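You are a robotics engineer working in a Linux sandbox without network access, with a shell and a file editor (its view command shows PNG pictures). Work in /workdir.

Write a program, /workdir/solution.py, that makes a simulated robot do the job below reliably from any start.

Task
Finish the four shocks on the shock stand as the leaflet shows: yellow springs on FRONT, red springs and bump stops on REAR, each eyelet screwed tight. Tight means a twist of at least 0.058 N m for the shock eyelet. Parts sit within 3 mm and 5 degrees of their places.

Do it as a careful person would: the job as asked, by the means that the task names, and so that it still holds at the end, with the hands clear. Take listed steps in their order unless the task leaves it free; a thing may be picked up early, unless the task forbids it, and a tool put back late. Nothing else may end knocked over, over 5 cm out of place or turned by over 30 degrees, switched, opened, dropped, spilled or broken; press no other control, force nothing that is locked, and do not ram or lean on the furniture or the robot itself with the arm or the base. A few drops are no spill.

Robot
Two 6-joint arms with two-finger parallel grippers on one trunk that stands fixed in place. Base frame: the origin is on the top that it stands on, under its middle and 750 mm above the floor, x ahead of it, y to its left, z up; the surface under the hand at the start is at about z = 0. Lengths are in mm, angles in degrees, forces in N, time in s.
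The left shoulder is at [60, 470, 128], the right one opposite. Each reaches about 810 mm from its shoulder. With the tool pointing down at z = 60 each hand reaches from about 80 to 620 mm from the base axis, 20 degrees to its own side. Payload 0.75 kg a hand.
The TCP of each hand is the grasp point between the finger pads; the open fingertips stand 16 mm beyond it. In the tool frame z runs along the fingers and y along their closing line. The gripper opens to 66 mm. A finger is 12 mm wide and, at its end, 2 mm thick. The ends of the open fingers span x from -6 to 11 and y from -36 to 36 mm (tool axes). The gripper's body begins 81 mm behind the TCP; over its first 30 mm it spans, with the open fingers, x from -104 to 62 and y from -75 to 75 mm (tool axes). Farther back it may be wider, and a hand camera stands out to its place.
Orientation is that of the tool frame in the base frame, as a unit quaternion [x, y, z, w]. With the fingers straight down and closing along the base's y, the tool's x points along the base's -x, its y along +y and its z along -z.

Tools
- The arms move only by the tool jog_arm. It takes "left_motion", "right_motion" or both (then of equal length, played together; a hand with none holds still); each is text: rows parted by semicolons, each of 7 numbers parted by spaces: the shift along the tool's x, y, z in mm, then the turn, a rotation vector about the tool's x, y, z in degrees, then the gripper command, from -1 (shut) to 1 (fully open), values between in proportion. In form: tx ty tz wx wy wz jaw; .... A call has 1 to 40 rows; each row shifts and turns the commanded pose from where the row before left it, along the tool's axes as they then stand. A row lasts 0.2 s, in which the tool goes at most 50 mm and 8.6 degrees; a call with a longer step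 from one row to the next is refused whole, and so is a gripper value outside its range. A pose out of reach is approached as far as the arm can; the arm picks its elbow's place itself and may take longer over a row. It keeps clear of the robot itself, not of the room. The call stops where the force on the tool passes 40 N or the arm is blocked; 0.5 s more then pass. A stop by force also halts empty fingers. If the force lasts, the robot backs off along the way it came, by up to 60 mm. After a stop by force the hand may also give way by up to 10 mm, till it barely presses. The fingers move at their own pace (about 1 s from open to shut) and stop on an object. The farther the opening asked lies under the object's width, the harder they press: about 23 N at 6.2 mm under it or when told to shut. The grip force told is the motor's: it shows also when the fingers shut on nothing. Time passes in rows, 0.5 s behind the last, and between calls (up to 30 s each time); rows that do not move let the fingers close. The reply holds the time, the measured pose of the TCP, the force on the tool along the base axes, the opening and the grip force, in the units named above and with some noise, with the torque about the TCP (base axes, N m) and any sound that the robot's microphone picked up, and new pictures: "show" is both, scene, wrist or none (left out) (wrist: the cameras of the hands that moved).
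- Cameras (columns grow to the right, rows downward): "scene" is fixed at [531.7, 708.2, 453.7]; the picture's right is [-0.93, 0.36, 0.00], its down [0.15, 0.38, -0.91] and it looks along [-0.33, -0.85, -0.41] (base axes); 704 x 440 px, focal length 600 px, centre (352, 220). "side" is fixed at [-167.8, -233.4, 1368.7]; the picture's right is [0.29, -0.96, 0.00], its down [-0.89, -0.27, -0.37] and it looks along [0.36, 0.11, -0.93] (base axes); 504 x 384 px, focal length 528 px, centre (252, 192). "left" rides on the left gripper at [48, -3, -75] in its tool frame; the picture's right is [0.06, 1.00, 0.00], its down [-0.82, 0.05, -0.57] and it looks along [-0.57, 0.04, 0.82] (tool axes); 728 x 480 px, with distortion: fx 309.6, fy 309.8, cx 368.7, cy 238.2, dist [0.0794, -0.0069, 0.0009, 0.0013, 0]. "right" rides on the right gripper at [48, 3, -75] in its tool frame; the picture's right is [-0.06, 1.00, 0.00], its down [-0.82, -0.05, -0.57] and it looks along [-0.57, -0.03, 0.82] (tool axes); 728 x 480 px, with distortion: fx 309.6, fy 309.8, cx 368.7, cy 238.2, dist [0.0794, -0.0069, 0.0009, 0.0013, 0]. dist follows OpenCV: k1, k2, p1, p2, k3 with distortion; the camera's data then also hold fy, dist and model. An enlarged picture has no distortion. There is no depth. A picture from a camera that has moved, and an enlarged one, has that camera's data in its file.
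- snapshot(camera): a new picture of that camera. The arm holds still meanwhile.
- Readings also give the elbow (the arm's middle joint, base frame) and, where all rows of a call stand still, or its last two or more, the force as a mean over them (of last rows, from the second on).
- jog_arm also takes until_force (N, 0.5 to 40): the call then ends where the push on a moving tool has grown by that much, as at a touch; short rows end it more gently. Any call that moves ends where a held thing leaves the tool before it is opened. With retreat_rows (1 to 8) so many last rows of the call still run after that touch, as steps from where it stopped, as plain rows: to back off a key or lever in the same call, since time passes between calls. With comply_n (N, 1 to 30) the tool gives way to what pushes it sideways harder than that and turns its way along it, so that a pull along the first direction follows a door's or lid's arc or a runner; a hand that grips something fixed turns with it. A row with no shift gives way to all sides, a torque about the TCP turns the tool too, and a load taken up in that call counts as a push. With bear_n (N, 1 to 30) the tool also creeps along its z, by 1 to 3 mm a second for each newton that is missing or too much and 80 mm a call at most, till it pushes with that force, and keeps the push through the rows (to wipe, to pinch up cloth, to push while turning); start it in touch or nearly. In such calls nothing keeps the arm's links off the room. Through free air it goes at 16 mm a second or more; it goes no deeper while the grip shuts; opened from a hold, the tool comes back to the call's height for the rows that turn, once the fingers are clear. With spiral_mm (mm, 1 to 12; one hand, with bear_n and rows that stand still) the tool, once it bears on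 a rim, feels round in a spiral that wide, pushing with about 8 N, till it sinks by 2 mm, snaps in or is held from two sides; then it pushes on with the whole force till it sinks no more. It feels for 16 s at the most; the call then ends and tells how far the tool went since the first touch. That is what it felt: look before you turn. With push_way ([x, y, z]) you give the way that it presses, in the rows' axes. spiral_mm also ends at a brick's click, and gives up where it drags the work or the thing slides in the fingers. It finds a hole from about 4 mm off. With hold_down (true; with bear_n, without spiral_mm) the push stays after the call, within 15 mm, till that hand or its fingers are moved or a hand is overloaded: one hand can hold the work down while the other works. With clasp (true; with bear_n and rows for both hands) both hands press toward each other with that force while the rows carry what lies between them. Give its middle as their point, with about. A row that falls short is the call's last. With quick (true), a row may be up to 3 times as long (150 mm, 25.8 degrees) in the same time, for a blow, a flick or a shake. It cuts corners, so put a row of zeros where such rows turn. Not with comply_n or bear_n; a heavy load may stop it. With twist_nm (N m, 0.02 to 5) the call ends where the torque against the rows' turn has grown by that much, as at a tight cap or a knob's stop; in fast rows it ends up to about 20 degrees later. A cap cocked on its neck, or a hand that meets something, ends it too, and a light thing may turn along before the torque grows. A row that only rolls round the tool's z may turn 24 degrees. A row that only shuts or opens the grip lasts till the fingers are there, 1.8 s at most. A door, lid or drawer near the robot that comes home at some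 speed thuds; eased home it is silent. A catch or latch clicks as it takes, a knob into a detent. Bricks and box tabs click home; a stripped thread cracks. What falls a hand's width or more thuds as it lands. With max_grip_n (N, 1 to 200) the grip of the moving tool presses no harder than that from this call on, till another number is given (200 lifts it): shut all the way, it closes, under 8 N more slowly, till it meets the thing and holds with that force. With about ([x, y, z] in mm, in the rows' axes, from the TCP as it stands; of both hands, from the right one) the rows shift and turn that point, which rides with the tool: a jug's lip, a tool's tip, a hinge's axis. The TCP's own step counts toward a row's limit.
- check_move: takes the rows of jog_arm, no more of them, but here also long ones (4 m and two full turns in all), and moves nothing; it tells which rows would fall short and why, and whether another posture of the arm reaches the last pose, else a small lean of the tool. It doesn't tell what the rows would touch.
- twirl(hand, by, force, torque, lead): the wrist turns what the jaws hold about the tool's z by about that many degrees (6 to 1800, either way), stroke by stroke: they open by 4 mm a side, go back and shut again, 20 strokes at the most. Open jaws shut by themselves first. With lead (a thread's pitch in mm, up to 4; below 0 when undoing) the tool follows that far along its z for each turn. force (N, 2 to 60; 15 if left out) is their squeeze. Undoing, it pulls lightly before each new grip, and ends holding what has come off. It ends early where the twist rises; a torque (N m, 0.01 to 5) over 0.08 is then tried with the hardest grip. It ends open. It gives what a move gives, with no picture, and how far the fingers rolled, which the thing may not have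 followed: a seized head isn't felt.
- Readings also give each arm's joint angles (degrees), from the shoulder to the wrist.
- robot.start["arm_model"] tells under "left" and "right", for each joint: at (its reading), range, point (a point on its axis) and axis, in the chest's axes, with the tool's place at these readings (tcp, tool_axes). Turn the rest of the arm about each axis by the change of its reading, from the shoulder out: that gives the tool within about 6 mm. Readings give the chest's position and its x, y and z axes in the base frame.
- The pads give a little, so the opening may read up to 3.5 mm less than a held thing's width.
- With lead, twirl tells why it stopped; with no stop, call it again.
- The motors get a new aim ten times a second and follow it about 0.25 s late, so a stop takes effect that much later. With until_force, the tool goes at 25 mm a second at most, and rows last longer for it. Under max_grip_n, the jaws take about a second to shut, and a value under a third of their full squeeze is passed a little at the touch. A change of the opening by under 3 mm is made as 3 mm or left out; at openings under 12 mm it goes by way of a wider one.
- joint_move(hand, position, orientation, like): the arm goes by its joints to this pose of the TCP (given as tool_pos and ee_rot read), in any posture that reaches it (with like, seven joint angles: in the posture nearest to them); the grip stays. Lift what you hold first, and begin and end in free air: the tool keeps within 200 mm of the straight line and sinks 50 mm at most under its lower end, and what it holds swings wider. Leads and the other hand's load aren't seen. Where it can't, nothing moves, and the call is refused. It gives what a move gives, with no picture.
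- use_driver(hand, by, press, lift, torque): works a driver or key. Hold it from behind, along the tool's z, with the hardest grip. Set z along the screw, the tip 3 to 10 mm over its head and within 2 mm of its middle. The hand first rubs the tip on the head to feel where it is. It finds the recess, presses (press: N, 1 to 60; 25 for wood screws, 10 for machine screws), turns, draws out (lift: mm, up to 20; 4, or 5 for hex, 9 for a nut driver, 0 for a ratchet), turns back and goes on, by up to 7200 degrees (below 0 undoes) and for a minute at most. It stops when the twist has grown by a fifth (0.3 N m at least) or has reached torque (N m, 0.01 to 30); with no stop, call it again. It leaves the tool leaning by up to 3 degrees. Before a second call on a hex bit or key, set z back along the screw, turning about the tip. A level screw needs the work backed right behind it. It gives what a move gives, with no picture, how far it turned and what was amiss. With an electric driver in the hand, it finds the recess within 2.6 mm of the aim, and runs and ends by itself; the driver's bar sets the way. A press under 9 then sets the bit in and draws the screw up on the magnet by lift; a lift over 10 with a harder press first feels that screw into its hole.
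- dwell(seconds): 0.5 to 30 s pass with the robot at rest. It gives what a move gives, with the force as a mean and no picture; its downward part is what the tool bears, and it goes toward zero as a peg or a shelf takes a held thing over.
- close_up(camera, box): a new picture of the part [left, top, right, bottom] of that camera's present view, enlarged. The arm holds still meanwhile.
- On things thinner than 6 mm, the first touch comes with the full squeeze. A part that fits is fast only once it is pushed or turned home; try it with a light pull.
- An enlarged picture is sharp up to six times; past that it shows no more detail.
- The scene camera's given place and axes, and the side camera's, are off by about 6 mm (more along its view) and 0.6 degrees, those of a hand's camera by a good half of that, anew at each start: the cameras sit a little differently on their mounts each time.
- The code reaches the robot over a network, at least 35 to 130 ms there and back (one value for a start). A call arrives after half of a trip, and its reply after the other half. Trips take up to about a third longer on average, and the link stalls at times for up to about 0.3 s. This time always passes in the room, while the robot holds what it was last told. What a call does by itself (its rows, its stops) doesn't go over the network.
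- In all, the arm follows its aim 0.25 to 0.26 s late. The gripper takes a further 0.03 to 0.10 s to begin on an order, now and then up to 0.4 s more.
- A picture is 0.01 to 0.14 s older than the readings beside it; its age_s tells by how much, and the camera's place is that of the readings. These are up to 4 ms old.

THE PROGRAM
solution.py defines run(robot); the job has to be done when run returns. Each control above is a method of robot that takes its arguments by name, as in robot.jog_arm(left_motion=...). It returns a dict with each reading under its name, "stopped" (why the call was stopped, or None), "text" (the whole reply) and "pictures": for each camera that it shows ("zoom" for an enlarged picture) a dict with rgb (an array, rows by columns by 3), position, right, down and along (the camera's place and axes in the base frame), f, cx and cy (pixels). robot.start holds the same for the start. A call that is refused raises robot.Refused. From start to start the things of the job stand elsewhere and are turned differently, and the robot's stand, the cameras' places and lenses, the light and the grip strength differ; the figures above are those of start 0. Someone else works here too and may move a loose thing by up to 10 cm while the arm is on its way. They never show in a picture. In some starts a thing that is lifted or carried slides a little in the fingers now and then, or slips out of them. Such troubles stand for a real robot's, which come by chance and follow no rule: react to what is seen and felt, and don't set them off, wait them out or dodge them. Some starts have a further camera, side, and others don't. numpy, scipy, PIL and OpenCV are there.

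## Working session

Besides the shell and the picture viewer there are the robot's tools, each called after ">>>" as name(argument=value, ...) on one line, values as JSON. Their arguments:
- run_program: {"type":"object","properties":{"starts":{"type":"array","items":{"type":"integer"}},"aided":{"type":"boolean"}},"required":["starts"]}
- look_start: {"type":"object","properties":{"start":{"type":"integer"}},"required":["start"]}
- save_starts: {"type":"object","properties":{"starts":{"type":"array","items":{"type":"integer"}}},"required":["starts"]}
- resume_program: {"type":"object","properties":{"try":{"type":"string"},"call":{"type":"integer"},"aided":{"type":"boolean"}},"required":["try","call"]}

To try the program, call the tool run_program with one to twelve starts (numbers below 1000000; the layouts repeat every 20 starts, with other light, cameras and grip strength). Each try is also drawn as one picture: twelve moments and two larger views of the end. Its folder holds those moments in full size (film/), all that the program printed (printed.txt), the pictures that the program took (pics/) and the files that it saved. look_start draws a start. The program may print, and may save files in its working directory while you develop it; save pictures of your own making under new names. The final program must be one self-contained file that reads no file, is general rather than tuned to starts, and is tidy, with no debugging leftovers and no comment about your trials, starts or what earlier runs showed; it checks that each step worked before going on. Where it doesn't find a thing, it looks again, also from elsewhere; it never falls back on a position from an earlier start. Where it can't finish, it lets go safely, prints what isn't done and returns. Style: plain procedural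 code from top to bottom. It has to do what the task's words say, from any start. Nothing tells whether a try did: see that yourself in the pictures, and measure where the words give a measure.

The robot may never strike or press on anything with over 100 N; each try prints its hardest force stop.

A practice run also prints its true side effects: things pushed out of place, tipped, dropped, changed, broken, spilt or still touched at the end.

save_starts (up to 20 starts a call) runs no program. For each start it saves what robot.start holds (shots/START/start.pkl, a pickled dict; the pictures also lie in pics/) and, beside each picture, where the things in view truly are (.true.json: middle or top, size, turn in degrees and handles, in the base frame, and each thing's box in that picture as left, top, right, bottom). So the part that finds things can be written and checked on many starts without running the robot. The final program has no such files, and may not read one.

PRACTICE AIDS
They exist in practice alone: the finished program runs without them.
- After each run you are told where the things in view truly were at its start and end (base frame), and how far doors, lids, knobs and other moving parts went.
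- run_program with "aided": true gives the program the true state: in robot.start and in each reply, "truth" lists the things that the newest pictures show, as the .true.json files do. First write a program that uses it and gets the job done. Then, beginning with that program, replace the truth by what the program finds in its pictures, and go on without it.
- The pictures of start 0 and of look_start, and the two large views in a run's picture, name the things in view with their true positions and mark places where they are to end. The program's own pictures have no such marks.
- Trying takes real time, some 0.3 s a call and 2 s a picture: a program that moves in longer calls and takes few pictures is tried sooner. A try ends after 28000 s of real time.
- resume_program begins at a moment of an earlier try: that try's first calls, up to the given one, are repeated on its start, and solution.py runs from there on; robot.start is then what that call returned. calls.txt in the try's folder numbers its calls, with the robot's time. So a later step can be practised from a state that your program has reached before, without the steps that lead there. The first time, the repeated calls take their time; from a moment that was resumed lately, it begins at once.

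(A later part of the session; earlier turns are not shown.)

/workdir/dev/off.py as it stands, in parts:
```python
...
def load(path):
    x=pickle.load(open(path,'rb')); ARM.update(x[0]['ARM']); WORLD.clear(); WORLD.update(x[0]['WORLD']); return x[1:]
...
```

```bash
cd /workdir; cp -r src v/src_053; grep -n '"foot"\]\|STAND_Z\|stand frame' src/p[3-9]*.py | grep -v '#D' | cut -c5-170; sed -n '/^def fit_shape/,/^def spring_poses/p' src/p4_shapes.py
```

```text
p3_room.py:50:            rows += [[*shock["foot"][:2], radius, top] for radius, top in shock_outline(shock)]
p3_room.py:72:    return np.minimum(result, apart(beyond_box(points, WORLD["stand"]), points[:, 2] - STAND_Z))
p4_shapes.py:71:    return STAND_Z + {"collar": 12, "bump stop": shape["body"] + 6, shape["spring"]: 21, "cup": spring_top - 3.5,
p4_shapes.py:76:    return STAND_Z + SHAPES[shock["kind"]]["tip"]
p4_shapes.py:80:    return np.linalg.norm(place[:2] - shock["foot"][:2])
p4_shapes.py:85:    return STAND_Z + SHAPES[shock["kind"]]["body"] if kind == "collar" or "spring" in kind else tip_level(shock)
p4_shapes.py:90:    return [(12.0, STAND_Z + 12), (9.5, STAND_Z + SHAPES[shock["kind"]]["body"] + 6), (5.0, tip_level(shock))] + [
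p4_shapes.py:104:                pieces.append(placed(shape, shift([0, shock["along"], level + half - STAND_Z])))
p4_shapes.py:110:    return [(stand_shape(), WORLD["stand frame"])]
p5_survey.py:123:    WORLD.update({"stand frame": frame, "stand": (corners.min(0), corners.max(0))})
p5_survey.py:125:        shock["foot"] = apply(frame, Y * shock["along"])
p5_survey.py:130:    frames = [WORLD["stand frame"] @ pose(rot(Z * turn), [0, 0, 0])
p5_survey.py:136:        place_stand(pose(rot(Z * heading(frame)), [*frame[:2, 3], STAND_Z]))
p5_survey.py:142:    image = mosaic(views, STAND_Z)
p5_survey.py:152:            best = (score.max(), pose(rot(Z * turn), [*CELLS.reshape(-1, 2)[score.argmax()], STAND_Z]))
p5_survey.py:164:        close.append(look_at(hand, shock["foot"] + Z * 50, 190, 35 * DEG, close, WORLD["shocks"]))
p5_survey.py:180:    return np.where(beyond_box(places, WORLD["stand"]) < -6, STAND_Z,
p5_survey.py:230:        for place in [shock["foot"] for shock in WORLD["shocks"]] + searched:
p6_plans.py:149:    place = np.r_[shock["foot"][:2], level]
p6_plans.py:159:        yaws, seat = heading(WORLD["stand frame"]) - ring + RING_LEAD + np.array([-0.5, 0.5]) * np.pi, seat + ENGAGED
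p6_plans.py:229:    return "left" if shock["foot"][1] > 0 else "right"
p7_work.py:127:            check_held(hand, look_twice(hand, np.r_[shock["foot"][:2], entry], 90))
p7_work.py:146:        views = look_twice(hand, np.r_[shock["foot"][:2], above + SHAPES[kind]["height"] / 2 - 12], 110)
p7_work.py:163:    frames = [pose(rot(tilt) @ rot(Z * spin * DEG), [*shock["foot"][:2], level + shape["height"] / 2])
p7_work.py:181:    middle = np.r_[shock["foot"][:2], (seat + entry + SHAPES[kind]["height"]) / 2]
p7_work.py:207:        lose(kind, shock["foot"])
p8_screw.py:27:    ring = np.r_[shock["foot"][:2], seat_level("eyelet", shock) + still_up + 22]
p8_screw.py:50:    views = look_twice(hand, np.r_[shock["foot"][:2], seat], 110)
p8_screw.py:82:    return wrap(ring - heading(WORLD["stand frame"]) - np.pi / 2, np.pi)
p9_run.py:57:        for shock in sorted(missing(kind), key=lambda shock: shock["foot"][1]):
def fit_shape(shape, frame, views, spread, axes=np.eye(3), screens=()):
    """Draws a pose onto the edges near it. spread is how far it may be off along and about the axes (mm, degrees).

    Returns the pose, the length of edge that it explains less that which is missing, and the share that is there.
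    """
    start, own = frame, np.kron(np.eye(2), frame[:3, :3].T @ axes)
    prior = own * (np.repeat([1, DEG], 3) * spread) ** -2 @ own.T
    for width in np.geomspace(1.2, 0.16, 12):
        normal, pull, found, total = prior.copy(), np.zeros(6), 0.0, 1e-6
        offsets = np.linspace(-2.5, 2.5, 2 * int(width * 20) + 11) * width
        for view in views:
            points, across, lengths = visible_edges(shape, frame, view, screens)
            if len(points) == 0:
                continue
            match = edge_match(view, edge_field(view), points, across, (offsets[:, None], [across]))
            match = np.maximum(match, 0) ** 2 * np.exp(-0.5 * (offsets / width) ** 2)
            weight = lengths * match.max(1)
            miss = match @ offsets / (match.sum(1) + 1e-6)
            slope = np.c_[across @ frame[:3, :3], np.cross(points - frame[:3, 3], across) @ frame[:3, :3]]
            normal += slope.T * weight @ slope / (2 * width + 0.7) ** 2
            pull += slope.T * weight @ miss / (2 * width + 0.7) ** 2
            found, total = found + weight.sum(), total + lengths.sum()
        drift = inverse(start) @ frame
        change = np.linalg.solve(normal, 1.4 * pull - prior @ np.r_[drift[:3, 3], rotvec(drift[:3, :3])])
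        frame = frame @ pose(rot(change[3:]), change[:3])
    return frame, found - 0.2 * total, found / total


def search(shape, frames, views, spans, spread, axes=np.eye(3), screens=()):
    """Tries poses at all shifts up to plus and minus the spans, and fits those that match the edges best."""
    counts = [int(np.linalg.norm(span) / 1.2) for span in spans]
    moves = 1.2 * np.stack(np.meshgrid(*[np.arange(-count, count + 1) for count in counts]), -1).reshape(-1, len(spans))
    directions, guesses = unit(np.array(spans)), []
    fields = [cv2.GaussianBlur(edge_field(view), (0, 0),
                               0.7 * view["f"] / np.linalg.norm(view["camera"][:3, 3] - frames[0][:3, 3]))
              for view in views]
    for frame in frames:
        scores = np.zeros(len(moves))
        for view, field in zip(views, fields):
            points, across, lengths = visible_edges(shape, frame, view, screens)
            if len(points):
                scores += lengths @ edge_match(view, field, points, across, (moves, directions)) / lengths.sum() ** 0.6
        guesses.append((scores.max(), shift(moves[scores.argmax()] @ directions) @ frame))
    guesses.sort(key=lambda guess: -guess[0])
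    return max((fit_shape(shape, frame, views, spread, axes, screens) for _, frame in guesses[:6]),
               key=lambda fit: fit[1])


def attitudes(kind):
    """The ways in which a part may stand, lean or lie."""
    def tipped(tilts, count, spins):
        return [rot(Z * turn) @ rot(X * tilt * DEG) @ rot(Z * spin * DEG) for tilt in tilts for spin in spins
                for turn in np.linspace(0, 2 * np.pi, int(count * np.sin(tilt * DEG)) + 1, endpoint=False)]
    if kind == "eyelet":
        return tipped([0], 1, range(0, 180, 15)) + tipped([97], 24, [0]) + tipped([80], 24, [90])
    return tipped(range(0, 181 if kind == "cup" else 91, 15), 24, [0])


def lowest_point(shape, rotation):
    return ((shape["curves"][:, :3] @ rotation[2]) - np.abs(shape["curves"][:, 6]) * (not shape["solids"])).min()


def has_colour(kind, rgb):
    """Where pixels have a colour that a kind of part can have."""
    red, green, blue = np.moveaxis(np.log(rgb + 12.0), -1, 0)
    warm, yellow = red - green, green - blue
    grey = (np.abs(warm) < 0.25) & (np.abs(yellow) < 0.25)
    return {"collar": warm + yellow > 0, "bump stop": warm < -0.25, "short spring": (yellow > 0.45) & (warm < 0.4),
            "long spring": (warm > 0.45) & (yellow < 0.4), "cup": grey, "eyelet": grey}[kind]


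def spring_poses(kind, views, place, levels):
```

```bash
cd /workdir && cat src/p3_room.py; cat dev/off.py | head -40; cat dev/k.py
```

```text
# ---------------------------------------------------------------- obstacles and ways round them

PAD = np.array([2.5, 0.0, 16.0])
TRAVEL_HEIGHT = 108.0


def hand_points(opening):
    """Points on the skin of the fingers and of the gripper's body, in the tool's frame."""
    points = []
    for back in (0, 3, 6, 9, 12, 16, 20, 24, 28, 33, 38, 44, 50, 57, 64, 71, 78, 86):
        for across in (-1, 0, 1):
            for out in (0, 2 + 0.21 * back):
                points += [[PAD[0] + across * (5.3 + 0.26 * back), side * (opening / 2 + out), PAD[2] - back]
                           for side in (-1, 1)]
    for left, right, half, low, high in ((-38, 28, 75, -78, -125), (28, 62, 10, -75, -97), (-112, -40, 32, -90, -142)):
        xs, ys = (np.linspace(a, b, int((b - a) / 8) + 2) for a, b in ((left, right), (-half, half)))
        points += [[x, y, low] for x in xs for y in ys]
        points += [[x, y, z] for x in (left, right) for y in ys[::3] for z in ((low + high) / 2, high)]
    points += [[40 * np.cos(angle), 40 * np.sin(angle), z] for angle in np.arange(8) * np.pi / 4 for z in (-160, -215)]
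    return np.array(points)


def part_points(part):
    """Points round a part, in the frame in which its pose is given."""
    shape = SHAPES[part["kind"]]
    angles = np.arange(12) * np.pi / 6
    ring = np.c_[np.cos(angles), np.sin(angles), np.zeros(12)] * shape["radius"]
    levels = np.linspace(-0.5, 0.5, int(shape["height"] / 15) + 2) * shape["height"]
    return apply(part["pose"], np.vstack([ring + Z * level for level in levels]))


def carried_points(hand):
    arm = ARM[hand]
    if arm["held"] is None:
        return hand_points(arm["opening"])
    return np.vstack([hand_points(arm["gap"]), part_points(arm["held"])])


def obstacles(leave_out=()):
    """Upright cylinders (x, y, radius, top) round the loose things and the shocks."""
    rows = [[0.0, 0.0, 50.0, 900.0]] + [[*ARM[hand]["shoulder"][:2], 110.0, 170.0] for hand in HANDS]
    rows += WORLD["lumps"]
    for part in WORLD["parts"]:
        if not any(part is other for other in leave_out):
            points = part_points(part)
            radius = np.linalg.norm(points[:, :2] - part["pose"][:2, 3], axis=1).max()
            rows.append([*part["pose"][:2, 3], radius, points[:, 2].max()])
    for shock in WORLD["shocks"]:
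        if not any(shock is other for other in leave_out):
            rows += [[*shock["foot"][:2], radius, top] for radius, top in shock_outline(shock)]
    return np.array(rows)


def beyond_box(points, box):
    """How far points lie outside a box (lower and upper corner) as seen from above; negative inside."""
    outside = np.maximum(box[0] - points[..., :2], points[..., :2] - box[1])
    return np.linalg.norm(np.maximum(outside, 0), axis=-1) + np.minimum(outside.max(-1), 0)


def apart(beside, above):
    return np.hypot(np.maximum(beside, 0), np.maximum(above, 0)) + np.minimum(np.maximum(beside, above), 0)


def clearance(points, cylinders):
    """The distance from each point to the nearest thing that stands on the table or the board."""
    low, high = points[:, :2].min(0), points[:, :2].max(0)
    near = cylinders[beyond_box(cylinders, (low, high)) < cylinders[:, 2] + 30]
    result = np.full(len(points), 30.0)
    if len(near):
        beside = np.linalg.norm(points[:, None, :2] - near[:, :2], axis=2) - near[:, 2]
        result = np.minimum(result, apart(beside, points[:, 2:] - near[:, 3]).min(1))
    return np.minimum(result, apart(beyond_box(points, WORLD["stand"]), points[:, 2] - STAND_Z))


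def headroom(points):
    """The distance from each point to the table or the board."""
    return np.minimum(points[:, 2], apart(beyond_box(points, WORLD["board"]), points[:, 2] - MAT_Z))


def into_leaflet(points):
    """How deep each point lies in the leaflet, which leans back; negative outside."""
    foot, right, left = WORLD["leaflet"]
    x, y, z = np.moveaxis(points, -1, 0)
    return np.minimum(x - foot - 0.55 * z, np.minimum(y - right, left - y) + 10)


def outreach(points):
    """How deep points go into the space round the leaflet, or that of what stands beside the board."""
    aside = np.maximum(points[:, 1] - WORLD["board"][1][1], WORLD["board"][0][1] - points[:, 1]) - 70
    return max(0.0, 2 * (into_leaflet(points).max() + 10), np.minimum(aside, 125 - points[:, 2]).max())


def column(hand, tool, height):
    """The joint angles along the vertical from a pose up to a height above it."""
    return [angles_for(hand, leaned(hand, lifted(tool, rise)) if rise else tool)
            for rise in np.linspace(0, height, int(height / 12) + 2)]


def plan_travel(hand, goal):
    """Legs straight up, across by the joints, and straight down, which keep clear of everything."""
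    start, points, cylinders = true_tool(hand), carried_points(hand), obstacles()
    lowest = [apply(tool, points)[:, 2].min() for tool in (start, goal)]
    best = None
    for level in TRAVEL_HEIGHT + np.array([8, 40, 60, 75, 90, 110, 135]):
        up, down = (column(hand, tool, max(level - low, 0)) for tool, low in zip((start, goal), lowest))
        across = np.linspace(up[-1], down[-1], int(np.abs(up[-1] - down[-1]) @ [14, 14, 10, 6, 6, 3]) + 2)
        clouds = [apply(tool_at(hand, angles), points) for angles in across]
        room = min(min(clearance(cloud, cylinders).min(), cloud[:, 2].min() - TRAVEL_HEIGHT + 20) for cloud in clouds)
        room -= max(outreach(cloud) for cloud in clouds) / 5
        if best is None or room > best[0] + 1:
            best = room, [leg for leg in (up, across, down[::-1]) if np.ptp(leg, axis=0).max() > 1e-4]
        if room >= 15:
            break
    if best[0] < 2:
        raise Trouble("the %s hand has no free way" % hand)
    return best[1]


def travel(hand, goal, rest=1):
    if not ARM[hand]["in step"]:
        tool = true_tool(hand)
        lowest = apply(tool, carried_points(hand))[:, 2].min()
        if lowest < TRAVEL_HEIGHT + 70:
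            follow(hand, [column(hand, tool, TRAVEL_HEIGHT + 70 - lowest)])
        get_in_step(hand)
    if WORLD["working"] not in (None, hand):
        park(WORLD["working"])
    WORLD["working"], ARM[hand]["outlook"] = hand, None
    follow(hand, plan_travel(hand, goal), rest=rest)


def park(hand):
    """Takes a hand out of the way, to where its camera looks along the board."""
    travel(hand, pose(downward(-SIDE[hand] * 98 * DEG, -18 * DEG), [415, SIDE[hand] * 345, 255]))
    ARM[hand]["opening"] = FULL_GAP if ARM[hand]["held"] is None else 0.0
    play(hand, [], 4)
    WORLD["working"] = None


def sight_pose(hand, point, yaw, pitch, distance):
    """The pose of the tool from which its camera has a point ahead, above the fingers."""
    camera = pose(downward(yaw, pitch), [0, 0, 0]) @ camera_mount(hand)
    return pose(downward(yaw, pitch), point - apply(camera, unit(np.array([0, -0.12, 1])) * distance))


def sight_choices(hand, point, slant, earlier, leave_out):
    """The poses from which a hand can look at a place, each with its cost."""
    now, points = joints(hand, ARM[hand]["read"]), carried_points(hand)
    cylinders, screens = obstacles(), obstacles(leave_out)
    choices = []
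    for yaw in np.arange(18) * 20 * DEG:
        for pitch in 28 * DEG - slant + np.array([0, -10, 10]) * DEG:
            for distance in (190, 230, 270, 310, 360):
                tool = sight_pose(hand, point, yaw, pitch, distance)
                if reach_margin(hand, tool) < 3 * DEG:
                    continue
                cloud = apply(tool, points)
                if cloud[:, 2].min() < TRAVEL_HEIGHT + 10 or clearance(cloud, cylinders).min() < 20:
                    continue
                way = unit((tool @ camera_mount(hand))[:3, 3] - point)
                sight = clearance(point + np.outer(np.arange(20, 160, 7), way), screens).min()
                turns = [np.arccos(min(way @ unit(view["camera"][:3, 3] - point), 1)) for view in earlier]
                cost = (np.abs(angles_for(hand, tool) - now) @ [1, 1, 1, 0.5, 0.5, 0.5] + distance / 150
                        + 3 * abs(np.arccos(way[2]) - slant) + outreach(cloud) / 10 + 0.3 * max(0, 14 - sight)
                        + 8 * sum(max(0, 45 * DEG - turn) for turn in turns))
                choices.append((cost, tool))
                break
    return choices


def look_at(hand, point, size, slant, earlier=(), leave_out=()):
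    """An enlarged picture of a place, slanted so far from above and from another side than the earlier views.

    The other hand takes it if this one cannot.
    """
    for looking in (hand, OTHER[hand]):
        choices = sight_choices(looking, point, slant, earlier, leave_out)
        if choices:
            travel(looking, min(choices, key=first)[1], rest=3)
            return enlarge(look(looking), point, size)
    raise Trouble("neither hand can look at that place")
import sys,pickle,glob,json,time; sys.path.insert(0,'/workdir/dev')
from sol import *
import sol
from sheet import sheet
from PIL import Image
np.set_printoptions(precision=2, suppress=True, linewidth=170, sign=' ', floatmode='fixed')
def load(path):
    x=pickle.load(open(path,'rb')); ARM.update(x[0]['ARM']); WORLD.clear(); WORLD.update(x[0]['WORLD']); return x[1:]
def gamma(rgb,g=0.6): return (255*(rgb/255.)**g).astype(np.uint8)
RUNS={n:glob.glob('/workdir/runs/02[34]_start%d'%n)[0] for n in range(20,40)}
def close(n): return pickle.load(open(RUNS[n]+'/close.pkl','rb'))
def crop(v,P,size,out=440):
    u,w=project(v,np.asarray(P,float)); half=0.5*size*v['f']/np.linalg.norm(P-v['camera'][:3,3]); s=out/(2*half)
    M=np.array([[s,0,-s*(u-half)],[0,s,-s*(w-half)]]); return cv2.warpAffine(v['rgb'],M,(out,out),flags=cv2.INTER_CUBIC),M
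def tiles(ims,name,cols,labels=None):
    h,w=ims[0].shape[:2]; rows=(len(ims)+cols-1)//cols; W=np.zeros((h*rows,w*cols,3),np.uint8)
    for i,m in enumerate(ims):
        m=m.copy()
        if labels: cv2.putText(m,str(labels[i]),(3,13),cv2.FONT_HERSHEY_SIMPLEX,0.42,(255,255,0),1,cv2.LINE_AA)
        W[h*(i//cols):h*(i//cols+1),w*(i%cols):w*(i%cols+1)]=m
    Image.fromarray(W).save('/workdir/v/'+name+'.png')
def overlay(v,shape,frame,size,out=300,g=0.7,centre=None,screens=(),dots=True):
    im,M=crop(v,frame[:3,3] if centre is None else centre,size,out); im=gamma(im,g).copy()
    p,_,_=visible_edges(shape,frame,v,screens)
    for u in project(v,p)@M[:,:2].T+M[:,2]:
        cv2.circle(im,(int(u[0]*16),int(u[1]*16)),14,(255,0,255),-1,cv2.LINE_AA,4)
    return im
def levels_at(P):
    d=beyond_box(np.asarray(P),WORLD['board']); return [l for l,ok in ((0,d>-8),(16,d<8)) if ok]
def tilt(f): return np.arccos(np.clip(f[2,2],-1,1))/DEG
from off import *
def kept(path):
    part,vs,frame,arms,w=pickle.load(open(path if path.startswith('/') else '/workdir/runs/'+path,'rb'))
    for v in vs: v['rgb']=cv2.imdecode(v['rgb'],1)
    for h in arms: ARM.setdefault(h,{}).update(arms[h])
    WORLD.update(w); return part,vs,frame
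```

```bash
cd /workdir && python3 - <<'EOF'
import glob,re,numpy as np
S=[]
for f in sorted(glob.glob('runs/0[45]*_start*/log.txt')):
    for l in open(f):
        w=l.split()
        if len(w)>4 and w[2]=='stand' and '1014' not in f and '434' not in f: S.append((float(w[-1]),float(w[-2]),f.split('/')[1],w[0]))
s=np.array([x[0] for x in S]); print(len(s),np.percentile(s,[0,0.2,1,5,25,50,95])); print(sorted(S)[:14])
EOF
grep " stand " runs/042_start434/log.txt | tail -12 | cut -c1-120; sed -n '/^def take_picture/,$p' src/p2_grid.py
```

```text
1422 [0.2     0.21842 0.23    0.26    0.3     0.33    0.4    ]
[(0.2, -0.11, '049_start892', '382'), (0.2, 1.48, '042_start85', '392'), (0.21, 4.45, '049_start827', '380'), (0.22, 10.5, '053_start1023', '377'), (0.22, 11.61, '040_start79', '390'), (0.22, 19.51, '040_start208', '1318'), (0.22, 27.95, '053_start1021', '887'), (0.22, 36.47, '053_start1023', '303'), (0.23, 15.84, '053_start1019', '401'), (0.23, 17.32, '049_start807', '382'), (0.23, 24.51, '049_start876', '389'), (0.23, 34.23, '040_start110', '867'), (0.23, 39.59, '053_start1021', '873'), (0.23, 40.88, '053_start1017', '859')]
 136  252 stand [-0.15 -0.19 -0.05] [-0.01  0.02  0.01] 339.66 0.38
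 175  325 stand [-5.09 -0.36  0.00] [ 0.00 -0.01 -0.54] -230.62 0.06
 217  422 stand [-2.02  0.81 -0.00] [ 0.03 -0.03  2.02] -158.69 0.14
 224  435 stand [ 1.67 -2.64  0.00] [ 0.00 -0.02  2.60] 77.27 0.24
 255  504 stand [ 0.04 -0.23  0.00] [ 0.01 -0.03  2.64] 33.83 0.23
 292  567 stand [ 0.16 -0.07 -0.00] [ 0.01 -0.03  2.63] 37.41 0.23
 330  636 stand [ 0.06  0.05 -0.01] [ 0.01 -0.03  2.65] 39.84 0.23
 366  697 stand [ 0.09 -0.92  0.00] [ 0.01 -0.00  2.62] 42.57 0.22
 404  756 stand [-0.14  0.76 -0.01] [ 0.00 -0.00  2.61] 64.83 0.24
 441  821 stand [ 0.14 -0.17 -0.00] [ 0.00 -0.02  2.66] 35.72 0.23
 478  892 stand [-0.01 -0.00 -0.01] [ 0.01 -0.02  2.66] 35.00 0.23
 514  949 stand [ 0.03 -0.09 -0.01] [ 0.01 -0.03  2.67] 33.68 0.23
```

```bash
cd /workdir && grep -n "^def " src/p2_grid.py | tr '\n' ' '; sed -n '/^def locate/,$p' src/p2_grid.py; python3 -c "
import json;print(json.load(open('runs/053_start1014/pics/804_zoom.json')))"; cd runs/053_start1014; ls pics | grep zoom.png | sort -n | awk -F_ '$1>=806 && $1<=935' | tr '\n' ' '; ls ../042_start434/pics | grep zoom.png | sort -n | awk -F_ '$1>=170 && $1<=290' | tr '\n' ' '
```

```text
3:def project(view, points, camera=None): 16:def in_picture(view, pixels, border=1): 22:def sample(image, pixels): 28:def on_level(camera, directions, height): 34:def top_view(view, image, camera, xs, ys, height=MAT_Z): 40:def peak(values): 44:def grid_waves(fine, valid): 69:def rough_grid_fit(view, grey, camera): 107:def grid_line_points(view, grey, camera): 137:def fine_grid_fit(view, grey, camera, trust): 170:def bold_phase(fit): 181:def first_grid_fit(view, grey, expected): 193:def locate(view): 209:def as_view(picture, hand): 214:def look(hand): 218:def tool_in(view): 222:def enlarge(view, centre, size): 233:def look_across(hand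, centre, size): 240:def look_twice(hand, centre, size): 245:def behind_fingers(view, points): def locate(view):
    """Gives a view its camera's true pose, from the grid where it shows, which also calibrates the arm."""
    hand, read = view["hand"], view["read"]
    expected, count = tool_at(hand, joints(hand, read)) @ camera_mount(hand), len(ARM[hand]["sightings"])
    grey = np.log(view["rgb"].astype(np.float32).mean(2) + 25)
    fit = first_grid_fit(view, grey, expected) if count < 6 else fine_grid_fit(view, grey, expected, 1.0)
    if fit is None and count >= 3:
        fit = fine_grid_fit(view, grey, expected, 2.5)
    if fit is None:
        view.update(camera=expected, mat=np.zeros((0, 3)))
    else:
        view.update(camera=fit["camera"], mat=fit["points"])
        calibrate(hand, read, fit["camera"], fit["covariance"])
    return view


def as_view(picture, hand):
    return dict(picture, cx=picture["cx"] - 0.5, cy=picture["cy"] - 0.5, hand=hand, read=ARM[hand]["read"],
                gap=ARM[hand]["gap"])


def look(hand):
    return locate(as_view(WORLD["robot"].snapshot(camera=hand)["pictures"][hand], hand))


def tool_in(view):
    return view["camera"] @ inverse(camera_mount(view["hand"]))


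def enlarge(view, centre, size):
    """An enlarged picture of a ball of space, taken while the arm still stands where it took the view."""
    u, v = project(view, np.asarray(centre, float))
    half = np.clip(0.55 * size * view["f"] / np.linalg.norm(centre - view["camera"][:3, 3]), 40, 230)
    height, width = view["rgb"].shape[:2]
    u, v = np.clip(u, 1.5 * half, width - 1.5 * half), np.clip(v, half, height - half)
    box = [int(u - 1.5 * half), int(v - half), int(u + 1.5 * half), int(v + half)]
    zoom = as_view(WORLD["robot"].close_up(camera=view["hand"], box=box)["pictures"]["zoom"], view["hand"])
    return dict(zoom, camera=view["camera"] @ inverse(camera_as_read(view)) @ camera_as_read(zoom))


def look_across(hand, centre, size):
    """An enlarged picture of a hand's work, from the camera of the other hand, which is parked."""
    other = OTHER[hand]
    ARM[other]["outlook"] = ARM[other]["outlook"] or look(other)
    return dict(enlarge(ARM[other]["outlook"], centre, size), watched=[(true_tool(hand), ARM[hand]["gap"])])


def look_twice(hand, centre, size):
    """Enlarged pictures of a place from a hand's own camera and from across the board."""
    return [enlarge(look(hand), centre, size), look_across(hand, centre, size)]


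def behind_fingers(view, points):
    hidden = np.zeros(points.shape[:-1], bool)
    for tool, gap in [(tool_in(view), view["gap"])] + view.get("watched", []):
        eye, ends = apply(inverse(tool), view["camera"][:3, 3]), apply(inverse(tool), points)
        for side in (-1, 1):
            normals = np.array([[0, 0, 1], [0, -side, 0], [0, side, 0.21], [1, 0, 0.23], [-1, 0, 0.29]])
            limits = np.array([17, 1 - gap / 2, 6.5 + gap / 2, 12.5, 8.5])
            rates = (ends - eye) @ normals.T
            shares = (limits - normals @ eye) / np.where(rates == 0, 1e-9, rates)
            hidden |= np.where(rates < 0, shares, 0).max(-1) < np.where(rates >= 0, shares, 1).min(-1)
    return hidden
{'position': [293.0, -7.3, 277.9], 'right': [-0.0176, 0.9943, 0.1046], 'down': [0.7489, -0.0562, 0.6604], 'along': [0.6625, 0.0899, -0.7436], 'f': 598.3, 'cx': 369.5, 'cy': 442.5, 'age_s': 0.019}
806_zoom.png 847_zoom.png 850_zoom.png 855_zoom.png 857_zoom.png 899_zoom.png 902_zoom.png 907_zoom.png 909_zoom.png 912_zoom.png 915_zoom.png 918_zoom.png 179_zoom.png 182_zoom.png 186_zoom.png 189_zoom.png 193_zoom.png 197_zoom.png 204_zoom.png 205_zoom.png 248_zoom.png 251_zoom.png 257_zoom.png 259_zoom.png 273_zoom.png 276_zoom.png 279_zoom.png 283_zoom.png 
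```

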